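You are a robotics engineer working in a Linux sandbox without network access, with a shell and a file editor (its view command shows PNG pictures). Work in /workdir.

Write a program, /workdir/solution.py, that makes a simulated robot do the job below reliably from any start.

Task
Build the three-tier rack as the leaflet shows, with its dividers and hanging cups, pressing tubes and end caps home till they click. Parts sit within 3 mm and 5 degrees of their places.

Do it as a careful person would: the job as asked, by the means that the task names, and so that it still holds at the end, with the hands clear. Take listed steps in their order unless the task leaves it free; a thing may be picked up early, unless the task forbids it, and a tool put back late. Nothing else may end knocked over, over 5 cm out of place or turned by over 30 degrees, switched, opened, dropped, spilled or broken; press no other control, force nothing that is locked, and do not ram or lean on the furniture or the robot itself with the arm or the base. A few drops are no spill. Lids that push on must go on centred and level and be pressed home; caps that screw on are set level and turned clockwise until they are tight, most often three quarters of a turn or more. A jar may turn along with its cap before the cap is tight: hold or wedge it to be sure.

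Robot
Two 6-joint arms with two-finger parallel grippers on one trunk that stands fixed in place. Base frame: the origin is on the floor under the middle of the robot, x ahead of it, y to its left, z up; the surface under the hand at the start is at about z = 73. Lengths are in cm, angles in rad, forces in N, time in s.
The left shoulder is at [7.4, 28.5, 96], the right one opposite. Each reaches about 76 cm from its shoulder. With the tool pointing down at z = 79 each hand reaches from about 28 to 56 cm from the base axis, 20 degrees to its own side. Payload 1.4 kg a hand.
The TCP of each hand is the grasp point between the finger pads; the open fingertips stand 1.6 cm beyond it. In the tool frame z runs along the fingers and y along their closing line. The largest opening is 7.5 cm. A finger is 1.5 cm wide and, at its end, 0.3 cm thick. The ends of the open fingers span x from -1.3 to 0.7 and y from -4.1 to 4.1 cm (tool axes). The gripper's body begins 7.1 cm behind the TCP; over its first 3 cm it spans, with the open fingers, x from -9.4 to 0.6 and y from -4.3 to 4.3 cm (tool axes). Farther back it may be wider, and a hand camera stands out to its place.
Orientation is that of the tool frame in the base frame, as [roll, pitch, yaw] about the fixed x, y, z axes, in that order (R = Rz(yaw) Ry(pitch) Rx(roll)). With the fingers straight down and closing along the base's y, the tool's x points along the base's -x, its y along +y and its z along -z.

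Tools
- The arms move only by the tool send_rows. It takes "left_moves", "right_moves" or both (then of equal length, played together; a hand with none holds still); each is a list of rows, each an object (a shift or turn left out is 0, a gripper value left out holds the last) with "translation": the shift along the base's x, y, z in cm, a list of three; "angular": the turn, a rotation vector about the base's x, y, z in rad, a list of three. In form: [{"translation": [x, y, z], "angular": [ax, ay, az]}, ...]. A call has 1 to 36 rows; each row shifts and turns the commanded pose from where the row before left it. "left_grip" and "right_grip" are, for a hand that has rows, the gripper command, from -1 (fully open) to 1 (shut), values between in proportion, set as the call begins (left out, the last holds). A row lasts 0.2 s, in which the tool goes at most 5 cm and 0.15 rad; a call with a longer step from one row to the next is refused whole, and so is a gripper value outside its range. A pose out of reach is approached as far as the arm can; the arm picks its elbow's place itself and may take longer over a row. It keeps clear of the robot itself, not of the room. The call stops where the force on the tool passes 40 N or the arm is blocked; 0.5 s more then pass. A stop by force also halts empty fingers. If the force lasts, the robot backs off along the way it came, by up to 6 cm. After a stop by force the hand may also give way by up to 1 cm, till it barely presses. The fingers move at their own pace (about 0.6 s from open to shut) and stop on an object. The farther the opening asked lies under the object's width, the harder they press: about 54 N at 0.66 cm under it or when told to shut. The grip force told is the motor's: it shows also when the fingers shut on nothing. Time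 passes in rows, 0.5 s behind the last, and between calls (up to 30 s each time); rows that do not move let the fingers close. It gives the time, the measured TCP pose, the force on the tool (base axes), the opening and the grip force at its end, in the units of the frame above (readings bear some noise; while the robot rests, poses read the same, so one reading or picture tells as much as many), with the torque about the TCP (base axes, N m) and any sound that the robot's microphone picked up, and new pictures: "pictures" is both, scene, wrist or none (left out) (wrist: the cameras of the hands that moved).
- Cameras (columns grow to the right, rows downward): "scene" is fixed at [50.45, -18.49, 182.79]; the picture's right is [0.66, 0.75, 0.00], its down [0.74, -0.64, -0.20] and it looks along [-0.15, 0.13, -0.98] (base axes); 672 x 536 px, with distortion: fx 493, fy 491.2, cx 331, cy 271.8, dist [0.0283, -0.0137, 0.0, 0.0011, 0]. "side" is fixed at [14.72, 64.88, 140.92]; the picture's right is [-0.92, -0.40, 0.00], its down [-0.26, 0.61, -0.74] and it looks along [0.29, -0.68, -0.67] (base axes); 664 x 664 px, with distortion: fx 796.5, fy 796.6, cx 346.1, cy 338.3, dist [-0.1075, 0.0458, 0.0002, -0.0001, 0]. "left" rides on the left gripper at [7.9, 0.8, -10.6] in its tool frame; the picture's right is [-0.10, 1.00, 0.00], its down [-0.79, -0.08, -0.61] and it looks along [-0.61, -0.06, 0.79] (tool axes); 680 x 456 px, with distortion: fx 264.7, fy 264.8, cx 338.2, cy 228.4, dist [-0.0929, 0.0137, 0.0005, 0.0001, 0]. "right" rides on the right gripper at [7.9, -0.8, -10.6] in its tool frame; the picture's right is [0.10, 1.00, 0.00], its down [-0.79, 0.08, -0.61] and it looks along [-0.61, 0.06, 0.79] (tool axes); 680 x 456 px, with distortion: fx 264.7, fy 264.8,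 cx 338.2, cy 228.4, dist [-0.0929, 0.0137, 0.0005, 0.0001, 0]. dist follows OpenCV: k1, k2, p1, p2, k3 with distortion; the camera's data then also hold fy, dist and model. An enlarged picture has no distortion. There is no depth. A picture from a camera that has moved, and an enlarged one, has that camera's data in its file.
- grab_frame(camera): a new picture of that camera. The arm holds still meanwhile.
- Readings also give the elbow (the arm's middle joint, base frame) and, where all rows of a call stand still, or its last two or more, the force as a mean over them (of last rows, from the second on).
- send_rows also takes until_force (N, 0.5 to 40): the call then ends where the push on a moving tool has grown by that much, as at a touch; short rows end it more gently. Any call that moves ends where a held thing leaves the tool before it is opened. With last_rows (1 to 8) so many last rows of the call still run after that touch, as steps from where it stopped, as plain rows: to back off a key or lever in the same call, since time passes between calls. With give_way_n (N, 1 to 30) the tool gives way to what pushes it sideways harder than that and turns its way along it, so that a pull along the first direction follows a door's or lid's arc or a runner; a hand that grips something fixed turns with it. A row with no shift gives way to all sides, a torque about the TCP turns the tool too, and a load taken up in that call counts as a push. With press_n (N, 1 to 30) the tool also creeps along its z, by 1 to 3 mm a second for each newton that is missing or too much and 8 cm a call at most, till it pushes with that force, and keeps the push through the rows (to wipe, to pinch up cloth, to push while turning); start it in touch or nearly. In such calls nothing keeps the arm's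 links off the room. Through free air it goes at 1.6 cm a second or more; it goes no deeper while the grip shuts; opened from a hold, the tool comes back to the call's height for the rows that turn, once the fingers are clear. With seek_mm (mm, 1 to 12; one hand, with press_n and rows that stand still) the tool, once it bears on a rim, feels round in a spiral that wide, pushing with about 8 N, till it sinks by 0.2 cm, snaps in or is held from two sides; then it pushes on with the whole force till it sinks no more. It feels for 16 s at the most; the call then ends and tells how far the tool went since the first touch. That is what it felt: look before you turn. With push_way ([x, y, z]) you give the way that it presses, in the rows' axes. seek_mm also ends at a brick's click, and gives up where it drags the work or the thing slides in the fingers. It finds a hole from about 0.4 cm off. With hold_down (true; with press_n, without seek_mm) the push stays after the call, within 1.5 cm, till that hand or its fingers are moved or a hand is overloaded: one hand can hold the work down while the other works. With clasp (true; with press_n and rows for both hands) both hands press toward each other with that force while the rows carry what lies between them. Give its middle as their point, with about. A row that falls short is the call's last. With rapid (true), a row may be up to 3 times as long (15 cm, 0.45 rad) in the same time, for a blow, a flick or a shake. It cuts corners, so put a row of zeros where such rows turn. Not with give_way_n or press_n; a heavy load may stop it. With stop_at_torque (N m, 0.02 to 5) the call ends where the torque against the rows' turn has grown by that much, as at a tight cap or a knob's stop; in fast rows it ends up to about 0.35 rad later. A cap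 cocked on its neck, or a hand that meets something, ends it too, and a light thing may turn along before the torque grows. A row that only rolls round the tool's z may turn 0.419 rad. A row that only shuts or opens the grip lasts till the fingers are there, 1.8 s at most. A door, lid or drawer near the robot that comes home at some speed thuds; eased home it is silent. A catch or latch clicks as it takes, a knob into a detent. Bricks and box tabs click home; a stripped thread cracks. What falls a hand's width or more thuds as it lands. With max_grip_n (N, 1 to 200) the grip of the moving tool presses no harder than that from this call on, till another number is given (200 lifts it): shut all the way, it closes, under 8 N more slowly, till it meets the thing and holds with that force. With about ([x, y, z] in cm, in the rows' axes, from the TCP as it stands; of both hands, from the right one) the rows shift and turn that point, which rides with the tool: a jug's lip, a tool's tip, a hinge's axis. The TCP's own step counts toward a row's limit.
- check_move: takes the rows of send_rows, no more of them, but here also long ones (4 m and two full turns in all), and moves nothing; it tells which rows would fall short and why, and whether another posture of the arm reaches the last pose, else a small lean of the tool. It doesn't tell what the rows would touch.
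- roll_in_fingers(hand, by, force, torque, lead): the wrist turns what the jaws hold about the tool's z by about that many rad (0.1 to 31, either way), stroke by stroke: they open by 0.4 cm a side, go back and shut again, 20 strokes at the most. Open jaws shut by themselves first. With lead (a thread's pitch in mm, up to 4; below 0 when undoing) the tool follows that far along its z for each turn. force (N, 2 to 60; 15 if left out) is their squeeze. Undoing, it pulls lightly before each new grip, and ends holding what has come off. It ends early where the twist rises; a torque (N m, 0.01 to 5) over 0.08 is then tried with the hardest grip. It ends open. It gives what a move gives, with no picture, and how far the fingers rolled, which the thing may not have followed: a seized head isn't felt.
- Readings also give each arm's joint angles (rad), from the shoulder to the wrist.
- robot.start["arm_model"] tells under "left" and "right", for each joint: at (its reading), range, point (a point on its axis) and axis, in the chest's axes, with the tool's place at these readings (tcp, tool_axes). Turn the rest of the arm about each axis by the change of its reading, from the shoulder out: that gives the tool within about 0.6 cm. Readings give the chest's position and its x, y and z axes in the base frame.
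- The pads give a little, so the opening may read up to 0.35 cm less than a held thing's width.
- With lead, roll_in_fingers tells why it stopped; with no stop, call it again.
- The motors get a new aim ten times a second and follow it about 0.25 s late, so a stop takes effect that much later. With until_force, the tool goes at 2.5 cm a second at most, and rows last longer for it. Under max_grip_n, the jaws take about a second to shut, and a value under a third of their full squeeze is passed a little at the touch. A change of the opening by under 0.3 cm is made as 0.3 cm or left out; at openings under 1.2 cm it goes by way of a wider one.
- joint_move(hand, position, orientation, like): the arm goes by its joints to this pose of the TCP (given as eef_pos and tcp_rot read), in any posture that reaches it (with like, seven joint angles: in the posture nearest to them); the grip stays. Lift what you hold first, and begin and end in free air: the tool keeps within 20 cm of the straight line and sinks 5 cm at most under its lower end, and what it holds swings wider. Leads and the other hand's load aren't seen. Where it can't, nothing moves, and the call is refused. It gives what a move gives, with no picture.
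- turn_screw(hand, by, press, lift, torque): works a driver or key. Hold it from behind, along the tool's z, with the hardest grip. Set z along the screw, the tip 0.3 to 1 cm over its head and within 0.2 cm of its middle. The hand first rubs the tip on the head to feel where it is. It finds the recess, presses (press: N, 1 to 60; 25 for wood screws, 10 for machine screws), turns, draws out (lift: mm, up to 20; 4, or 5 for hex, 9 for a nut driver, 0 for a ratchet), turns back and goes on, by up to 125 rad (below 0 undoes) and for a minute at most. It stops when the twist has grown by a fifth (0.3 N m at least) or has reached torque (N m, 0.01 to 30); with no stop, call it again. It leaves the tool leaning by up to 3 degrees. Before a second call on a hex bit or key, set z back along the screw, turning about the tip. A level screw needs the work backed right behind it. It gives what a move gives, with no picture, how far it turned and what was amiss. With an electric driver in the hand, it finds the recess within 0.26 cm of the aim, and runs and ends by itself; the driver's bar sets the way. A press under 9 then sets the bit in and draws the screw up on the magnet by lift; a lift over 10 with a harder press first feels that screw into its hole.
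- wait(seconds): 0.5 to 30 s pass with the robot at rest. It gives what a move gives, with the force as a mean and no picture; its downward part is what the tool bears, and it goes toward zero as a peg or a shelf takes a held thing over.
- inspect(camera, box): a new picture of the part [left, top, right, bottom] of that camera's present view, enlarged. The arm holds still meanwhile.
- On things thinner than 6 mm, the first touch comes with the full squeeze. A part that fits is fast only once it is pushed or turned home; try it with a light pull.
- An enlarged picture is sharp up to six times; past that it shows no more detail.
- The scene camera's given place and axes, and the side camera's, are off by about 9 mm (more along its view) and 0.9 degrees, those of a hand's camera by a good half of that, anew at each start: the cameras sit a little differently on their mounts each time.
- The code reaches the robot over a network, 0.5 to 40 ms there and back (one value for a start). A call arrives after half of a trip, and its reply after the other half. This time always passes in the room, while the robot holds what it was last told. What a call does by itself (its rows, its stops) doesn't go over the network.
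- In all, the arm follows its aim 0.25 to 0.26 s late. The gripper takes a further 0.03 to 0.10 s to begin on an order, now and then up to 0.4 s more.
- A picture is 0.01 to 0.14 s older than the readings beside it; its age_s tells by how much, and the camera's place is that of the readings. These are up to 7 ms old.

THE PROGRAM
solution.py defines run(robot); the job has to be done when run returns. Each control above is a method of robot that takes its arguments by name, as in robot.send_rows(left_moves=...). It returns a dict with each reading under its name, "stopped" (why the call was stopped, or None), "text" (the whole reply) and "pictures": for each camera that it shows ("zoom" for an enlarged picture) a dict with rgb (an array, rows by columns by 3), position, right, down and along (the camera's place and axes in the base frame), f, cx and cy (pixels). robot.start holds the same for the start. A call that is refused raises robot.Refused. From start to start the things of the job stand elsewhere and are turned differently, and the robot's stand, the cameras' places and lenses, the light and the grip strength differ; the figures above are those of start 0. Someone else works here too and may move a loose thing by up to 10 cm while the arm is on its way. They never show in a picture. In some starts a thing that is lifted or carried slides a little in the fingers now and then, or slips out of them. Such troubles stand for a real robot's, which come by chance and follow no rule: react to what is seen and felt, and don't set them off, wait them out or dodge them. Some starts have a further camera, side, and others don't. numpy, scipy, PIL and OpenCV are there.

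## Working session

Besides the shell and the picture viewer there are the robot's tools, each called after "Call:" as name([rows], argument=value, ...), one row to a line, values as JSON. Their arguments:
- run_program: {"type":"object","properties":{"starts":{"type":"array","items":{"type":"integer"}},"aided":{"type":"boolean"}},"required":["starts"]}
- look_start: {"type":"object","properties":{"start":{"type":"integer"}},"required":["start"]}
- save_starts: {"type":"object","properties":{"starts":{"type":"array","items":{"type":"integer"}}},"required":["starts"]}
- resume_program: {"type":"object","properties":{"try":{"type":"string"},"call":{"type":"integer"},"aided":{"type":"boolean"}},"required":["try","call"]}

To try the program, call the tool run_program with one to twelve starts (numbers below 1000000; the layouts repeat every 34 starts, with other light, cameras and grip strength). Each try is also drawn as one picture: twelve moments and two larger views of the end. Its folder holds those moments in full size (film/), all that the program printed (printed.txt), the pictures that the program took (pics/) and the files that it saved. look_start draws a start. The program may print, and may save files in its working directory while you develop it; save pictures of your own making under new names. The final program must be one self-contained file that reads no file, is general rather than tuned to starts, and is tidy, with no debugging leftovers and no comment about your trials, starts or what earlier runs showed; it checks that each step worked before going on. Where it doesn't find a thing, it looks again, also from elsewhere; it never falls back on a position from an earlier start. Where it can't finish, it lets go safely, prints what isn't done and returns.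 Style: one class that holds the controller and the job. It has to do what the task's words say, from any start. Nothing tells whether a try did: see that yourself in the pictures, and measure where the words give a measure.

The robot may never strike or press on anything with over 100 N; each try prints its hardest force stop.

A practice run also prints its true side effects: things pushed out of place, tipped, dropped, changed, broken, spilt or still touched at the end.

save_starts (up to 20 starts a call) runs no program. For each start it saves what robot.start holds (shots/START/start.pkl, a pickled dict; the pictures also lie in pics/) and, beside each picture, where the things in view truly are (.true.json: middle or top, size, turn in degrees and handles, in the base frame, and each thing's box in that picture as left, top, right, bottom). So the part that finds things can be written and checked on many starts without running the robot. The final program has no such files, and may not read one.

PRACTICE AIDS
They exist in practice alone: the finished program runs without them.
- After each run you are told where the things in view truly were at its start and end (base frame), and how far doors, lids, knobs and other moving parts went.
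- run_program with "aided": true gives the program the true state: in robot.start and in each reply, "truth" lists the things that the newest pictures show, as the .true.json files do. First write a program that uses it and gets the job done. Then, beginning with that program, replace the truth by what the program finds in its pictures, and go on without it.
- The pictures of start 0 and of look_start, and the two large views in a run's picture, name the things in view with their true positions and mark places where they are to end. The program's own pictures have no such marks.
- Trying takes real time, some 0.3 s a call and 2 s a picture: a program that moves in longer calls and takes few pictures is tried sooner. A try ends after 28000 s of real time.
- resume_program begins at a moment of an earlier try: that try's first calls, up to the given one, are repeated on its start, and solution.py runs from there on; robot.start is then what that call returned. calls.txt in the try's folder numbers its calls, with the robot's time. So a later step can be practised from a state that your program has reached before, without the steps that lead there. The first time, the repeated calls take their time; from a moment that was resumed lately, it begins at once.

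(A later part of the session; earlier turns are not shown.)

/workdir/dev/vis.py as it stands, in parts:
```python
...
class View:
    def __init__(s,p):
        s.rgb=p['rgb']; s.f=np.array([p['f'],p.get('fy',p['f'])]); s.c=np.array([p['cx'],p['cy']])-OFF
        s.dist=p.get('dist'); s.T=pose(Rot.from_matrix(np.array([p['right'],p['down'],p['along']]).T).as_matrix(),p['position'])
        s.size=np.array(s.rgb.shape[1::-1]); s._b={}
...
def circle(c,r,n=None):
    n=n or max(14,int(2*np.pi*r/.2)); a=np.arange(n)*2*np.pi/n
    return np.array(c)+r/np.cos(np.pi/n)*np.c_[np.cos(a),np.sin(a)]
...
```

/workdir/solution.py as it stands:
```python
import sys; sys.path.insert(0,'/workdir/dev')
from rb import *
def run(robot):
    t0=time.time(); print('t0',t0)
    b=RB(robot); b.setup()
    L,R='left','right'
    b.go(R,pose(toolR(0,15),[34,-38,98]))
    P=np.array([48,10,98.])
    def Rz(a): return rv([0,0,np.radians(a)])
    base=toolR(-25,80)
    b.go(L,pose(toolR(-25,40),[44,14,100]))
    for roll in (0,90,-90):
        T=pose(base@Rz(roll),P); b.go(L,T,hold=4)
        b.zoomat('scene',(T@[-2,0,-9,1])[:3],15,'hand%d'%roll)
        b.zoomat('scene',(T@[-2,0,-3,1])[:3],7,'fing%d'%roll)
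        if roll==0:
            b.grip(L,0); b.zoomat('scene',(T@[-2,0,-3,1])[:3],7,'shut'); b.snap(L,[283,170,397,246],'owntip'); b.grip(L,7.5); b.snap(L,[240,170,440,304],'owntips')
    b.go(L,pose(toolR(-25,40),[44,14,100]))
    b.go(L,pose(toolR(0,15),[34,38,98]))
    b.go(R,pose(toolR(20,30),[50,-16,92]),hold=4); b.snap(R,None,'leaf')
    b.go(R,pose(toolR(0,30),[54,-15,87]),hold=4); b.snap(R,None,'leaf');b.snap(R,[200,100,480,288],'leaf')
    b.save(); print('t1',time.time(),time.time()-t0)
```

View /workdir/dev/g.png

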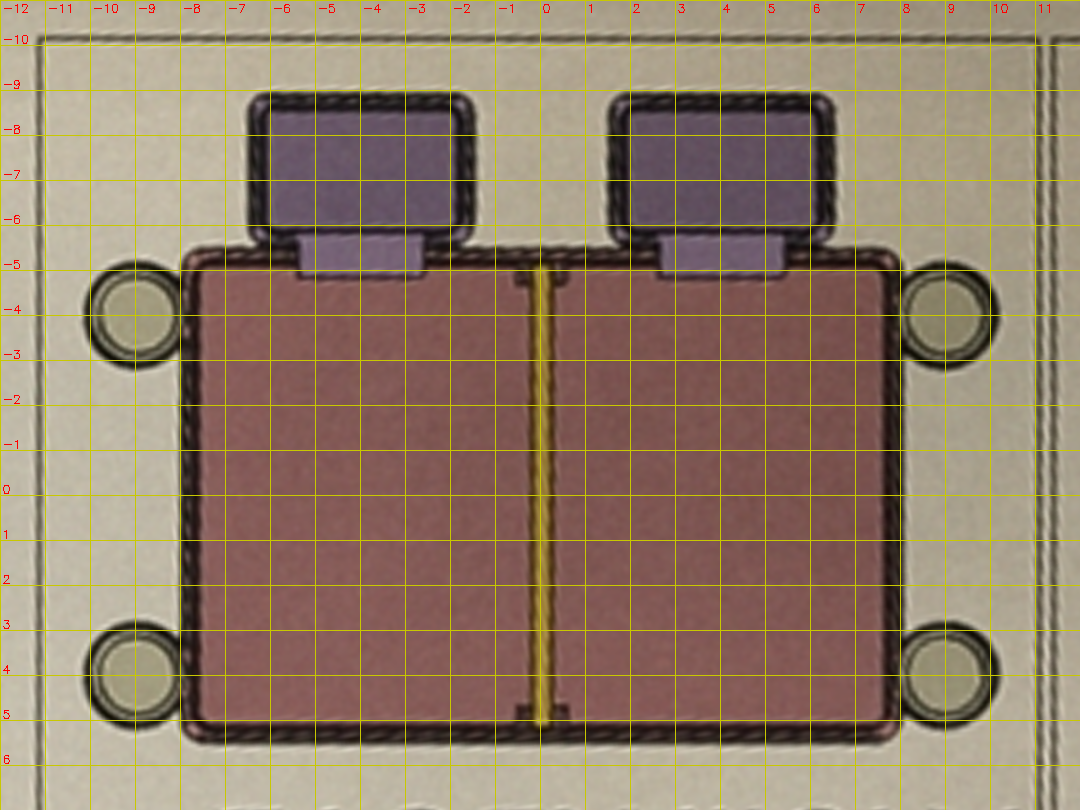

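```bash
cd /workdir; df -h . | tail -1
mkdir -p dev/src; cat > dev/src/a_geom.py <<'E'
"""Builds the three-tier rack with two arms.

Every part has an edge model. The models are fitted to the pictures, and a
Kalman filter joins the fits into one estimate of the parts, the cameras'
mounts and the arms' joint errors. Each part is picked up, lined up by sight,
pressed home and checked. Lengths are in cm, angles in rad, forces in N.
"""
from itertools import product
from types import SimpleNamespace as Record

import cv2
import numpy as np
from numpy.linalg import inv, norm
from scipy.spatial import ConvexHull
from scipy.spatial.transform import Rotation

DEG = np.pi / 180
UP = np.array([0., 0., 1.])
TABLE = 73.6


# ---------------------------------------------------------------- poses

def unit(v):
    return v / (norm(v, axis=-1, keepdims=True) + 1e-12)


def pose(place=(0, 0, 0), turn=(0, 0, 0)):
    """The 4 x 4 matrix of a place and a rotation vector."""
    T = np.eye(4)
    T[:3, :3] = cv2.Rodrigues(np.array(turn, float))[0]
    T[:3, 3] = place
    return T


def frame(axes, place):
    """The 4 x 4 matrix of a place and three axes, made orthonormal."""
    return pose(place, Rotation.from_matrix(np.transpose(axes)).as_rotvec())


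def twist(T):
    """Place and rotation vector of a pose, as six numbers."""
    return np.r_[T[:3, 3], Rotation.from_matrix(T[:3, :3]).as_rotvec()]


def gap(A, B):
    """The shift and the turn that lead from pose A to pose B."""
    return B[:3, 3] - A[:3, 3], Rotation.from_matrix(B[:3, :3] @ A[:3, :3].T).as_rotvec()


def shifted(T, by):
    return pose(by) @ T


def apply(T, points):
    return np.asarray(points) @ T[:3, :3].T + T[:3, 3]


def adjoint(T):
    R = T[:3, :3]
    return np.block([[R, np.cross(T[:3, 3], R.T).T], [np.zeros((3, 3)), R]])


def downward(yaw, tilt):
    """Tool axes: fingers down, then leant forward by tilt, facing yaw."""
    return pose(turn=yaw * UP) @ pose(turn=(0, np.pi - tilt, 0))


# ---------------------------------------------------------------- shapes

def ring(radius, z, centre=(0, 0), count=32):
    angle = np.arange(count) * 2 * np.pi / count
    return np.c_[centre + radius * np.c_[np.cos(angle), np.sin(angle)], np.full(count, z)]


def rounded(a, b, radius, z, centre=(0, 0)):
    """A rectangle of half sides a and b with round corners."""
    angle = (np.arange(4)[:, None] + np.linspace(0, 1, 5)).ravel() * np.pi / 2
    corner = np.repeat([(1, 1), (-1, 1), (-1, -1), (1, -1)], 5, 0) * (a - radius, b - radius)
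    return np.c_[centre + corner + radius * np.c_[np.cos(angle), np.sin(angle)], np.full(20, z)]


def loft(rings, pitch=0.22):
    """Points on the convex edges of the skin through the rings.

    A row holds the point, the normals of its two faces, whether the edge is
    sharp, and the point at which its visibility is tested.
    """
    V = np.array(rings)
    W = np.roll(V, -1, 1)
    normal = unit(np.cross(W[:-1] - V[1:], W[1:] - V[:-1]))
    middle = (V[:-1] + V[1:] + W[:-1] + W[1:]) / 4
    around = V[1:-1], W[1:-1], normal[:-1], normal[1:], middle[1:] - middle[:-1]
    across = V[:-1], V[1:], np.roll(normal, 1, 1), normal, middle - np.roll(middle, 1, 1)
    A, B, n1, n2, step = (np.r_[a.reshape(-1, 3), b.reshape(-1, 3)] for a, b in zip(around, across))
    bend = (n1 * n2).sum(1)
    convex = ((n2 - n1) * step).sum(1) > 1e-4
    count = np.maximum(np.round(norm(B - A, axis=1) / pitch), 1).astype(int) * convex
    i = np.repeat(np.arange(len(A)), count)
    t = (np.arange(len(i)) - (np.cumsum(count) - count)[i] + 0.5) / count[i]
    P = A[i] + t[:, None] * (B - A)[i]
    return np.c_[P, n1[i], n2[i], bend[i] < np.cos(35 * DEG), P]


def corners(low, high):
    return np.array(list(product(*zip(low, high))), float)


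def solid(points):
    """The convex hull of points, as bounding planes."""
    hull = ConvexHull(points)
    centre = (points.min(0) + points.max(0)) / 2
    return Record(planes=np.unique(hull.equations.round(4), axis=0), points=points[hull.vertices],
                  centre=centre, radius=norm(points - centre, axis=1).max())


def shape(edges, *bodies):
    """Edges to be fitted, and convex bodies that hide and obstruct."""
    solids = [solid(body) for body in bodies]
    points = np.vstack([s.points for s in solids])
    return Record(edges=np.vstack(edges), solids=solids, box=corners(points.min(0), points.max(0)))


def block(a, b, low, high, centre=(0, 0)):
    square = np.array([(1, 1), (-1, 1), (-1, -1), (1, -1)])
    return [np.c_[centre + square * (a, b) * k, np.full(4, z)]
            for k, z in ((0, low), (1, low), (1, high), (0, high))]


def walls(a, b, thick, height):
    """The floor and the four walls of an open box, as convex bodies."""
    wall = [corners((a - thick, 0.3 - b, 0), (a, b - 0.3, height)),
            corners((0.3 - a, b - thick, 0), (a - 0.3, b, height))]
    floor = corners((0.3 - a, 0.3 - b, 0), (a - 0.3, b - 0.3, 0.3))
    return wall + [w * (-1, -1, 1) for w in wall] + [floor]


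def turned(*sections):
    """A round part from the (radius, height) outlines of its convex sections."""
    outline = [point for section in sections for point in section]
    outline = [(0, outline[0][1])] + outline + [(0, outline[-1][1])]
    return shape([loft([ring(r, z) for r, z in outline], 0.15)],
                 *(np.vstack([ring(r, z, count=8) for r, z in section]) for section in sections))


TRAY_HEIGHT = 3.6
SOCKETS = [(x * 8.975, y * 4.0) for x, y in product((1, -1), repeat=2)]


def tray_shape():
    a, b, thick, top = 8.0, 5.5, 0.25, TRAY_HEIGHT
    edges = [loft([rounded(a, b, 0.6, 0), rounded(a, b, 0.6, top - 0.03),
                   rounded(a - thick, b - thick, 0.35, top - 0.03),
                   rounded(a - thick, b - thick, 0.35, 0.3)], 0.3)]
    bodies = walls(a, b, thick, top - 0.03)
    for centre in SOCKETS:
        outline = (0.765, 0), (1.175, 0), (1.175, top), (0.765, top), (0.57, top - 0.18), (0.57, 2)
        socket = loft([ring(r, z, centre) for r, z in outline])
        socket[socket[:, 2] > top - 0.2, 12] = top
        edges.append(socket)
        bodies.append(np.r_[ring(1.175, 0, centre, 10), ring(1.175, top, centre, 10)])
    return shape(edges, *bodies)


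def tube_shape(length):
    """Its origin is the middle of the lower shoulder."""
    return turned([(0.43, -1.4), (0.55, -1.28), (0.55, 0)], [(0.8, 0), (0.8, length)],
                  [(0.55, length), (0.55, length + 0.8), (0.27, length + 1.3)])


def cap_shape():
    """Its origin is the middle of the head's underside."""
    return turned([(0.43, -1.0), (0.55, -0.88), (0.55, 0)],
                  [(1.05, 0), (1.05, 1.4), (0.85, 1.8), (0.5, 2.0)])


def cup_shape():
    """Its origin is the middle of the bottom; the hook is on the +y side."""
    a, b, thick, rim, top = 2.5, 1.7, 0.25, 4.5, 4.9
    body = [rounded(a, b, 0.55, 0), rounded(a, b, 0.55, rim),
            rounded(a - thick, b - thick, 0.3, rim), rounded(a - thick, b - thick, 0.3, 0.3)]
    roof = block(1.5, 0.475, top - 0.2, top, (0, 1.925))
    lip = block(1.5, 0.1, top - 1.4, top - 0.2, (0, 2.3))
    neck = block(1.5, 0.125, rim, top - 0.2, (0, 1.575))
    outer = loft(block(1.5, 0.475, top - 1.4, top, (0, 1.925)), 0.15)
    outer = outer[(outer[:, 2] > top - 0.3) | (outer[:, 1] > 2.3)]
    return shape([loft(body, 0.15), outer], *walls(a, b, thick, rim), *map(np.vstack, (roof, lip, neck)))


def slab_shape(a, b, height):
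    rings = block(a, b, 0, height)
    return shape([loft(rings)], np.vstack(rings))
E
cat > dev/src/b_vis.py <<'E'


# ---------------------------------------------------------------- pictures

def lens(picture):
    """A picture with its lens data; camera points map to it by project."""
    rgb = picture["rgb"]
    return Record(rgb=rgb, size=np.array(rgb.shape[1::-1]), dist=picture.get("dist"), blurs={},
                  f=np.array([picture["f"], picture.get("fy", picture["f"])]),
                  c=np.array([picture["cx"], picture["cy"]]) - 0.5)


def camera_pose(picture):
    return frame([picture[k] for k in ("right", "down", "along")], picture["position"])


def project(view, points):
    u = points[..., :2] / np.maximum(points[..., 2:], 0.5)
    if view.dist is not None:
        k1, k2, p1, p2 = view.dist[:4]
        x, y = u[..., 0], u[..., 1]
        r2 = np.minimum(x * x + y * y, 4)
        k = 1 + k1 * r2 + k2 * r2 * r2
        u = np.stack([x * k + 2 * p1 * x * y + p2 * (r2 + 2 * x * x),
                      y * k + 2 * p2 * x * y + p1 * (r2 + 2 * y * y)], -1)
    return u * view.f + view.c


def blurred(view, sigma):
    """The smoothed picture on a log scale, so that contrast ignores the light."""
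    if sigma not in view.blurs:
        view.blurs[sigma] = cv2.log(cv2.GaussianBlur(view.rgb.astype(np.float32), (0, 0), sigma) + 20)
    return view.blurs[sigma]


def sample(image, pixels):
    pixels = pixels.astype(np.float32)
    return cv2.remap(image, pixels[..., 0], pixels[..., 1], cv2.INTER_LINEAR,
                     borderMode=cv2.BORDER_REPLICATE)


def hidden(points, blockers):
    """Which points, in camera axes, lie behind a (pose, solids) blocker."""
    out = np.zeros(len(points), bool)
    rays = unit(points)
    for T, solids in blockers:
        centres = apply(T, [s.centre for s in solids])
        radii = np.array([s.radius for s in solids])
        near = (rays @ centres.T) ** 2 > (centres ** 2).sum(1) - radii ** 2
        for k in np.flatnonzero(near.any(0)):
            i = np.flatnonzero(near[:, k] & ~out)
            normals = solids[k].planes[:, :3] @ T[:3, :3].T
            room = normals @ T[:3, 3] - solids[k].planes[:, 3] - 0.04
            rate = points[i] @ normals.T
            t = room / np.where(abs(rate) < 1e-9, 1e-9, rate)
            out[i] = np.where(rate < 0, t, 0).max(1) < np.where(rate >= 0, t, 1).min(1)
    return out


def outline(view, T, edges, up, blockers=()):
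    """The edge points that show when the shape has pose T in camera axes.

    Each gets its normal in the picture, and the side that should be the
    brighter one because it faces up (0 where that is unknown).
    """
    eye = unit(inv(T)[:3, 3] - edges[:, :3])
    a, b = (eye * edges[:, 3:6]).sum(1), (eye * edges[:, 6:9]).sum(1)
    keep = np.where(edges[:, 9] > 0, np.maximum(a, b) > 0.03, a * b < 0)
    X = apply(T, edges[:, :3])
    u = project(view, X[keep])
    keep[keep] = (X[keep, 2] > 2) & (u > 4).all(1) & (u < view.size - 5).all(1)
    keep[keep] = ~hidden(apply(T, edges[keep, 10:]), blockers)
    edges, X, a, b = edges[keep], X[keep], a[keep], b[keep]
    tangent = unit(np.cross(edges[:, 3:6], edges[:, 6:9])) @ T[:3, :3].T
    tangent = unit(project(view, X + 0.02 * tangent) - project(view, X))
    l1, l2 = edges[:, 3:6] @ up, edges[:, 6:9] @ up
    light = np.where(a > 0.1, l1, 0.6 * (l2 < 0.6) * l2 / 0.6) - np.where(b > 0.1, l2, (l1 < 0.6) * l1)
    return Record(points=edges[:, :3], normals=tangent[:, ::-1] * (1, -1), kept=keep,
                  bright=np.sign(light) * (abs(light) > 0.25) * edges[:, 9])


def find_edges(view, pixels, line, reach):
    """Offset and contrast of the likeliest picture edge along each normal."""
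    sigma = 0.8 if reach < 4 else 1.2 if reach < 8 else 1.8
    steps = np.arange(-reach - 2, reach + 3)
    path = pixels[:, None] + steps[:, None] * line.normals[:, None]
    side = 2 * sigma * line.normals[:, None, ::-1] * (1, -1)
    strips = [sample(blurred(view, sigma), path + k * side) for k in (-1, 0, 1)]
    total = sum(strips)
    slope = (total[:, 2:] - total[:, :-2]) / 6
    skew = (strips[2] - strips[0])[:, 1:-1] / (4 * sigma)
    strength = np.sqrt((slope ** 2).mean(-1)) * sigma
    merit = strength - 1.5 * np.sqrt((skew ** 2).mean(-1)) * sigma
    merit *= np.where(line.bright[:, None] * slope.mean(-1) < 0, 0.3, 1)
    peak = (strength[:, 1:-1] >= strength[:, :-2]) & (strength[:, 1:-1] > strength[:, 2:])
    merit = np.clip(merit[:, 1:-1], 0, 0.05) * peak
    best = (merit * np.exp(-1.4 * (steps[2:-2] / reach) ** 2)).argmax(1)
    rows = np.arange(len(pixels))
    a, b, c = (strength[rows, best + k] for k in range(3))
    fine = np.clip((a - c) / np.minimum(2 * (a - 2 * b + c), -1e-6), -0.5, 0.5)
    return best - reach + fine, merit[rows, best]


def edge_maps(view, shrink):
    """Edge strength for 16 signed and 8 unsigned directions, spread a little."""
    key = "maps", shrink
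    if key not in view.blurs:
        image = cv2.resize(blurred(view, 1.2), None, fx=1 / shrink, fy=1 / shrink,
                           interpolation=cv2.INTER_AREA)
        gx, gy = (cv2.Sobel(image, -1, *order, scale=1 / 8) for order in ((1, 0), (0, 1)))
        xx, yy, xy = (gx * gx).mean(-1), (gy * gy).mean(-1), (gx * gy).mean(-1)
        size = np.sqrt(np.hypot(xx - yy, 2 * xy))
        angle = np.arctan2(2 * xy, xx - yy) / 2
        angle += np.pi * (gx.mean(-1) * np.cos(angle) + gy.mean(-1) * np.sin(angle) < 0)
        sector, size = angle * 8 / np.pi, size ** 2 / (size ** 2 + 0.02 ** 2)
        maps = [size * np.clip(1.7 - abs((sector - k + 8) % 16 - 8), 0, 1) for k in range(16)]
        maps += [maps[k] + maps[k + 8] for k in range(8)]
        view.blurs[key] = np.stack([cv2.GaussianBlur(cv2.dilate(m.astype(np.float32), None), (0, 0), 0.8)
                                    for m in maps])
    return view.blurs[key]


def edge_score(view, shrink, points, line, pick):
    """Mean edge strength under each set of camera points."""
    maps = edge_maps(view, shrink)
    normals, bright = line.normals[pick], line.bright[pick]
    sector = np.round(np.arctan2(normals[:, 1], normals[:, 0]) * 8 / np.pi).astype(int)
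    sector = np.where(bright == 0, 16 + sector % 8, (sector + 8 * (bright < 0)) % 16)
    u = np.floor((project(view, points) + 0.5) / shrink).astype(int)
    return maps[sector, u[..., 1].clip(0, maps.shape[1] - 1), u[..., 0].clip(0, maps.shape[2] - 1)].mean(-1)


def coarse_search(view, T, cov, line, blur):
    """The best twist out of rounds of random ones, drawn ever closer."""
    rng = np.random.default_rng(0)
    pick = rng.permutation(len(line.points))[:130]
    root = np.linalg.cholesky(cov)
    draws = 1.3 * rng.normal(size=(3000 if blur > 12 else 600, 6))
    for shrink in (8, 6, 4, 4, 2, 2)[0 if blur > 30 else 2 if blur > 8 else 4:]:
        x = draws @ root.T
        turn = T[:3, :3] @ Rotation.from_rotvec(x[:, 3:]).as_matrix()
        points = line.points[pick] @ turn.transpose(0, 2, 1) + apply(T, x[:, :3])[:, None]
        score = edge_score(view, shrink, points, line, pick) - 0.002 * (draws ** 2).sum(1)
        best = draws[np.argsort(-score)[:25]]
        spread = 0.4 * np.cov(best.T) + 0.0004 * np.eye(6)
        draws = np.r_[best, best[rng.integers(0, 12, 700)] + rng.multivariate_normal(np.zeros(6), spread, 700)]
    return root @ draws[0]


def pixel_rates(view, T, line):
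    """The edge points' pixels, and their motion along the normals per twist."""
    X = apply(T, line.points)
    u = project(view, X)
    rate = np.stack([((project(view, X + 1e-3 * e) - u) * line.normals).sum(1) for e in np.eye(3)], 1)
    rate = 1e3 * rate @ T[:3, :3]
    return u, np.c_[rate, np.cross(line.points, rate)]


def fit_shape(view, prior, cov, edges, up, blockers):
    """Fits a shape's pose in camera axes, given a prior and its covariance.

    blockers(T) lists what may hide the shape when it has pose T. The result
    holds the share of edge points that were found, and what the picture says
    about the twist from the prior, in information form.
    """
    line = outline(view, prior, edges, up, blockers(prior))
    if len(line.points) < 25:
        return None
    cov = cov + 1e-8 * np.eye(6)
    rates = pixel_rates(view, prior, line)[1]
    blur = np.sqrt(((rates @ cov) * rates).sum(1).mean())
    x = coarse_search(view, prior, cov, line, blur) if blur > 2 else np.zeros(6)
    T = prior @ pose(x[:3], x[3:])
    for stage, reach in enumerate((7, 5, 4, 3, 3)):
        if stage == 3 or (stage == 0 and blur > 2):
            line = outline(view, T, edges, up, blockers(T))
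            if len(line.points) < 25:
                return None
        u, rates = pixel_rates(view, T, line)
        offset, merit = find_edges(view, u, line, reach)
        x, step = twist(inv(prior) @ T), np.zeros(6)
        for _ in range(4):
            miss = offset - rates @ step
            weight = np.minimum(merit / 0.02, 1) ** 2 / (1 + (miss / (0.2 * reach)) ** 2) ** 1.5
            weight /= 1.5 + len(weight) / 150
            info = (rates.T * weight) @ rates
            pull = (rates.T * weight) @ (offset + rates @ x)
            step = np.linalg.solve(info + inv(cov), pull) - x
        T = T @ pose(step[:3], step[3:])
    found = (abs(offset - rates @ step) < 1.2) & (merit > 0.005)
    x = x + step
    return Record(T=T, info=info, pull=pull, quality=found.mean(), found=found, line=line,
                  surprise=np.sqrt(x @ inv(cov) @ x), blur=blur)
E
cat > dev/build.sh <<'E'
#!/bin/bash
# build.sh [final]
cd /workdir; cat dev/src/*.py > dev/main.py
if [ "$1" = final ]; then cp dev/main.py solution.py; else cat dev/main.py dev/hooks.py > solution.py; fi
E
chmod +x dev/build.sh; touch dev/hooks.py; dev/build.sh
cat > dev/g1.py <<'E'
import sys,pickle,time; sys.path.insert(0,'dev')
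from main import *
np.set_printoptions(precision=3,suppress=True,linewidth=170)
def overlay(v,T,line,ok=None,sc=1):
    u=project(v,apply(T,line.points)); im=cv2.resize(v.rgb[...,::-1],None,fx=sc,fy=sc,interpolation=cv2.INTER_CUBIC); im=(255*(im/255.)**.75).astype(np.uint8)
    for i,p in enumerate(u): cv2.circle(im,tuple(np.round(((p+.5)*sc-.5)*8).astype(int)),7,(0,255,0) if ok is None or ok[i] else (0,0,255),-1,cv2.LINE_AA,3)
    return im
if __name__=='__main__':
    L=[e for e in pickle.load(open('runs/006_start8/log.pkl','rb')) if e['tag']=='tray']
    W=pose([44.9,4.9,73.6],[0,0,-np.pi/2]); sh=tray_shape(); print(len(sh.edges))
    _,T0=pickle.load(open('dev/f1.pkl','rb')); t=time.time(); out=[]
    for e,t0 in zip(L,T0):
        v=lens(e['pic']); C=camera_pose(e['pic']); pr=inv(C)@W; A=adjoint(inv(pr))
        cov=A@np.diag(np.r_[.7,.7,.7,.04,.04,.04]**2 if e['cam'] in('left','right') else np.r_[.9,.9,1.5,.015,.015,.015]**2)@A.T
        f=fit_shape(v,pr,cov,sh.edges,UP,lambda T:[(T,sh.solids)]); d=twist(inv(t0)@f.T)
        out.append((f.quality,f.blur,f.surprise,norm(d[:3]),norm(d[3:])/DEG))
        if len(out)==7: cv2.imwrite('dev/g.png',overlay(v,f.T,f.line,f.found,1.5))
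    print(time.time()-t); print(np.array(out).T)
E
python3 dev/g1.py
```

```text
/dev/vda        252G  1.8G   80G   3% /
3160
5.615784168243408
[[ 0.894  0.886  0.89   0.825  0.874  0.869  0.859  0.865  0.791  0.757  0.886  0.88   0.765  0.833  0.898  0.868  0.888  0.859  0.875  0.891  0.888  0.844  0.893
   0.867  0.872  0.819  0.888  0.878  0.883  0.862  0.874  0.884  0.715  0.91   0.895  0.883  0.845  0.87   0.901  0.873  0.88   0.862  0.868  0.899  0.855  0.853]
 [58.086 71.202 26.616 30.445 33.462 38.197 40.383 28.609 29.854 30.183 37.194 34.135 30.463 33.27  35.171 37.905 39.061 34.388 34.464 39.546 34.716 35.435 33.618
  33.31  35.763 36.207 35.929 35.725 33.432 35.929 38.439 39.827 26.102 32.826 35.75  36.48  32.978 35.098 35.991 36.647 33.248 31.765 39.042 33.887 35.809 34.818]
 [ 1.216  1.202  1.844  1.947  1.903  2.029  2.278  1.851  1.864  1.734  2.117  1.791  1.839  1.859  1.752  1.964  1.982  1.943  2.046  1.792  1.819  1.945  2.102
   1.689  3.01   2.606  2.611  2.739  2.824  2.752  2.537  2.692  2.381  2.794  3.066  2.597  2.875  2.651  2.69   2.875  2.591  2.719  2.867  2.729  2.65   3.519]
 [ 0.409  0.378  0.045  0.062  0.08   0.081  0.092  0.051  0.049  0.056  0.085  0.064  0.071  0.07   0.068  0.092  0.093  0.08   0.087  0.089  0.063  0.082  0.07
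   0.062  0.075  0.087  0.092  0.078  0.072  0.079  0.086  0.098  0.157  0.062  0.074  0.085  0.071  0.076  0.083  0.077  0.056  0.057  0.089  0.067  0.091  0.073]
 [ 0.101  0.043  0.069  0.057  0.098  0.031  0.041  0.043  0.09   0.064  0.049  0.04   0.088  0.023  0.035  0.06   0.053  0.059  0.047  0.052  0.102  0.038  0.025
   0.051  0.056  0.103  0.125  0.059  0.051  0.051  0.035  0.078  0.934  0.067  0.123  0.164  0.055  0.056  0.163  0.041  0.025  0.049  0.055  0.075  0.083  0.02 ]]
```

View /workdir/dev/g.png

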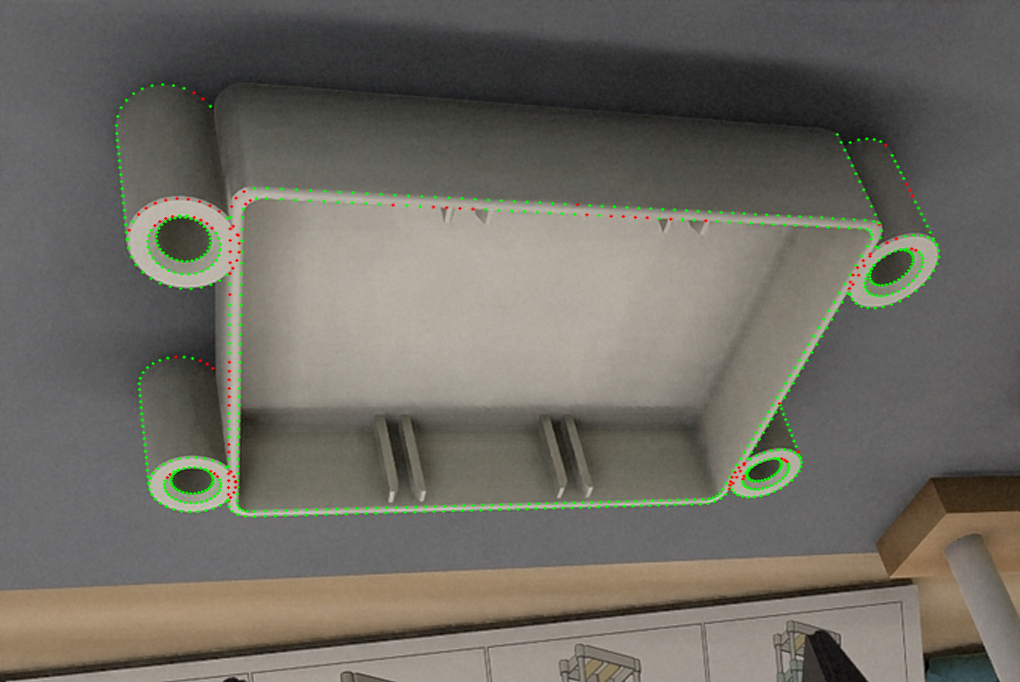

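```bash
cd /workdir; ls -la . dev dev/src runs; cat dev/build.sh
```

```text
.:
total 52
drwxr-xr-x  7 agent agent  4096 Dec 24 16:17 .
drwxr-xr-x 22 root  root   4096 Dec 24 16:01 ..
drwxr-xr-x  4 agent agent  4096 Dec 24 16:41 dev
drwxr-xr-x  2 agent agent  4096 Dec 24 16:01 pics
drwxr-xr-x  9 agent agent  4096 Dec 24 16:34 runs
drwxr-xr-x 36 agent agent  4096 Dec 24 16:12 shots
-rw-r--r--  1 agent agent 16803 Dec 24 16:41 solution.py
drwxr-xr-x  3 agent agent  4096 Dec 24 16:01 start0

dev:
total 18444
drwxr-xr-x 4 agent agent    4096 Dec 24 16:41 .
drwxr-xr-x 7 agent agent    4096 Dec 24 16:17 ..
drwxr-xr-x 2 agent agent    4096 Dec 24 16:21 __pycache__
-rwxr-xr-x 1 agent agent     181 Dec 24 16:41 build.sh
-rw-r--r-- 1 agent agent    7781 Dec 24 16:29 f1.pkl
-rw-r--r-- 1 agent agent    1754 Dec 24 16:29 f1.py
-rw-r--r-- 1 agent agent     513 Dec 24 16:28 f2.py
-rw-r--r-- 1 agent agent   24863 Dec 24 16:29 f3.pkl
-rw-r--r-- 1 agent agent    1829 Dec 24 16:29 f3.py
-rw-r--r-- 1 agent agent    1068 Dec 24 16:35 f4.py
-rw-r--r-- 1 agent agent    1580 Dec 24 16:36 f5.py
-rw-r--r-- 1 agent agent  835916 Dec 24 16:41 g.png
-rw-r--r-- 1 agent agent    1298 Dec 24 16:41 g1.py
-rw-r--r-- 1 agent agent 1826231 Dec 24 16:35 g2.png
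-rw-r--r-- 1 agent agent     646 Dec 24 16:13 grid.py
-rw-r--r-- 1 agent agent       0 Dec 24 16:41 hooks.py
-rw-r--r-- 1 agent agent     792 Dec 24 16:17 k1.py
-rw-r--r-- 1 agent agent    1538 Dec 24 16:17 kin.py
-rw-r--r-- 1 agent agent 4266112 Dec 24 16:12 m1.png
-rw-r--r-- 1 agent agent 5907193 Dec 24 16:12 m2.png
-rw-r--r-- 1 agent agent 5892008 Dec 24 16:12 m3.png
-rw-r--r-- 1 agent agent   16803 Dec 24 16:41 main.py
-rw-r--r-- 1 agent agent     556 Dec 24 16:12 mont.py
-rw-r--r-- 1 agent agent    2686 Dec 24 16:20 rb.py
-rw-r--r-- 1 agent agent     807 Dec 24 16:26 showlog.py
drwxr-xr-x 2 agent agent    4096 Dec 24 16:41 src
-rw-r--r-- 1 agent agent     725 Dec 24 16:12 summ.py
-rw-r--r-- 1 agent agent     624 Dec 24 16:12 summ2.py
-rw-r--r-- 1 agent agent    8901 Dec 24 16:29 vis.py

dev/src:
total 28
drwxr-xr-x 2 agent agent 4096 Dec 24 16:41 .
drwxr-xr-x 4 agent agent 4096 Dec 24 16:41 ..
-rw-r--r-- 1 agent agent 7434 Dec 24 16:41 a_geom.py
-rw-r--r-- 1 agent agent 9369 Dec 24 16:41 b_vis.py

runs:
total 36
drwxr-xr-x 9 agent agent 4096 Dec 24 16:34 .
drwxr-xr-x 7 agent agent 4096 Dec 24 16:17 ..
drwxr-xr-x 4 agent agent 4096 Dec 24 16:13 003_start7
drwxr-xr-x 3 agent agent 4096 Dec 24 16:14 004_start8
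drwxr-xr-x 4 agent agent 4096 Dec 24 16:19 005_start7
drwxr-xr-x 4 agent agent 4096 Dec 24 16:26 006_start8
drwxr-xr-x 4 agent agent 4096 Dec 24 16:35 007_start13
drwxr-xr-x 4 agent agent 4096 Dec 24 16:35 007_start23
drwxr-xr-x 4 agent agent 4096 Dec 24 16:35 007_start26
#!/bin/bash
# build.sh [final]
cd /workdir; cat dev/src/*.py > dev/main.py
if [ "$1" = final ]; then cp dev/main.py solution.py; else cat dev/main.py dev/hooks.py > solution.py; fi
```

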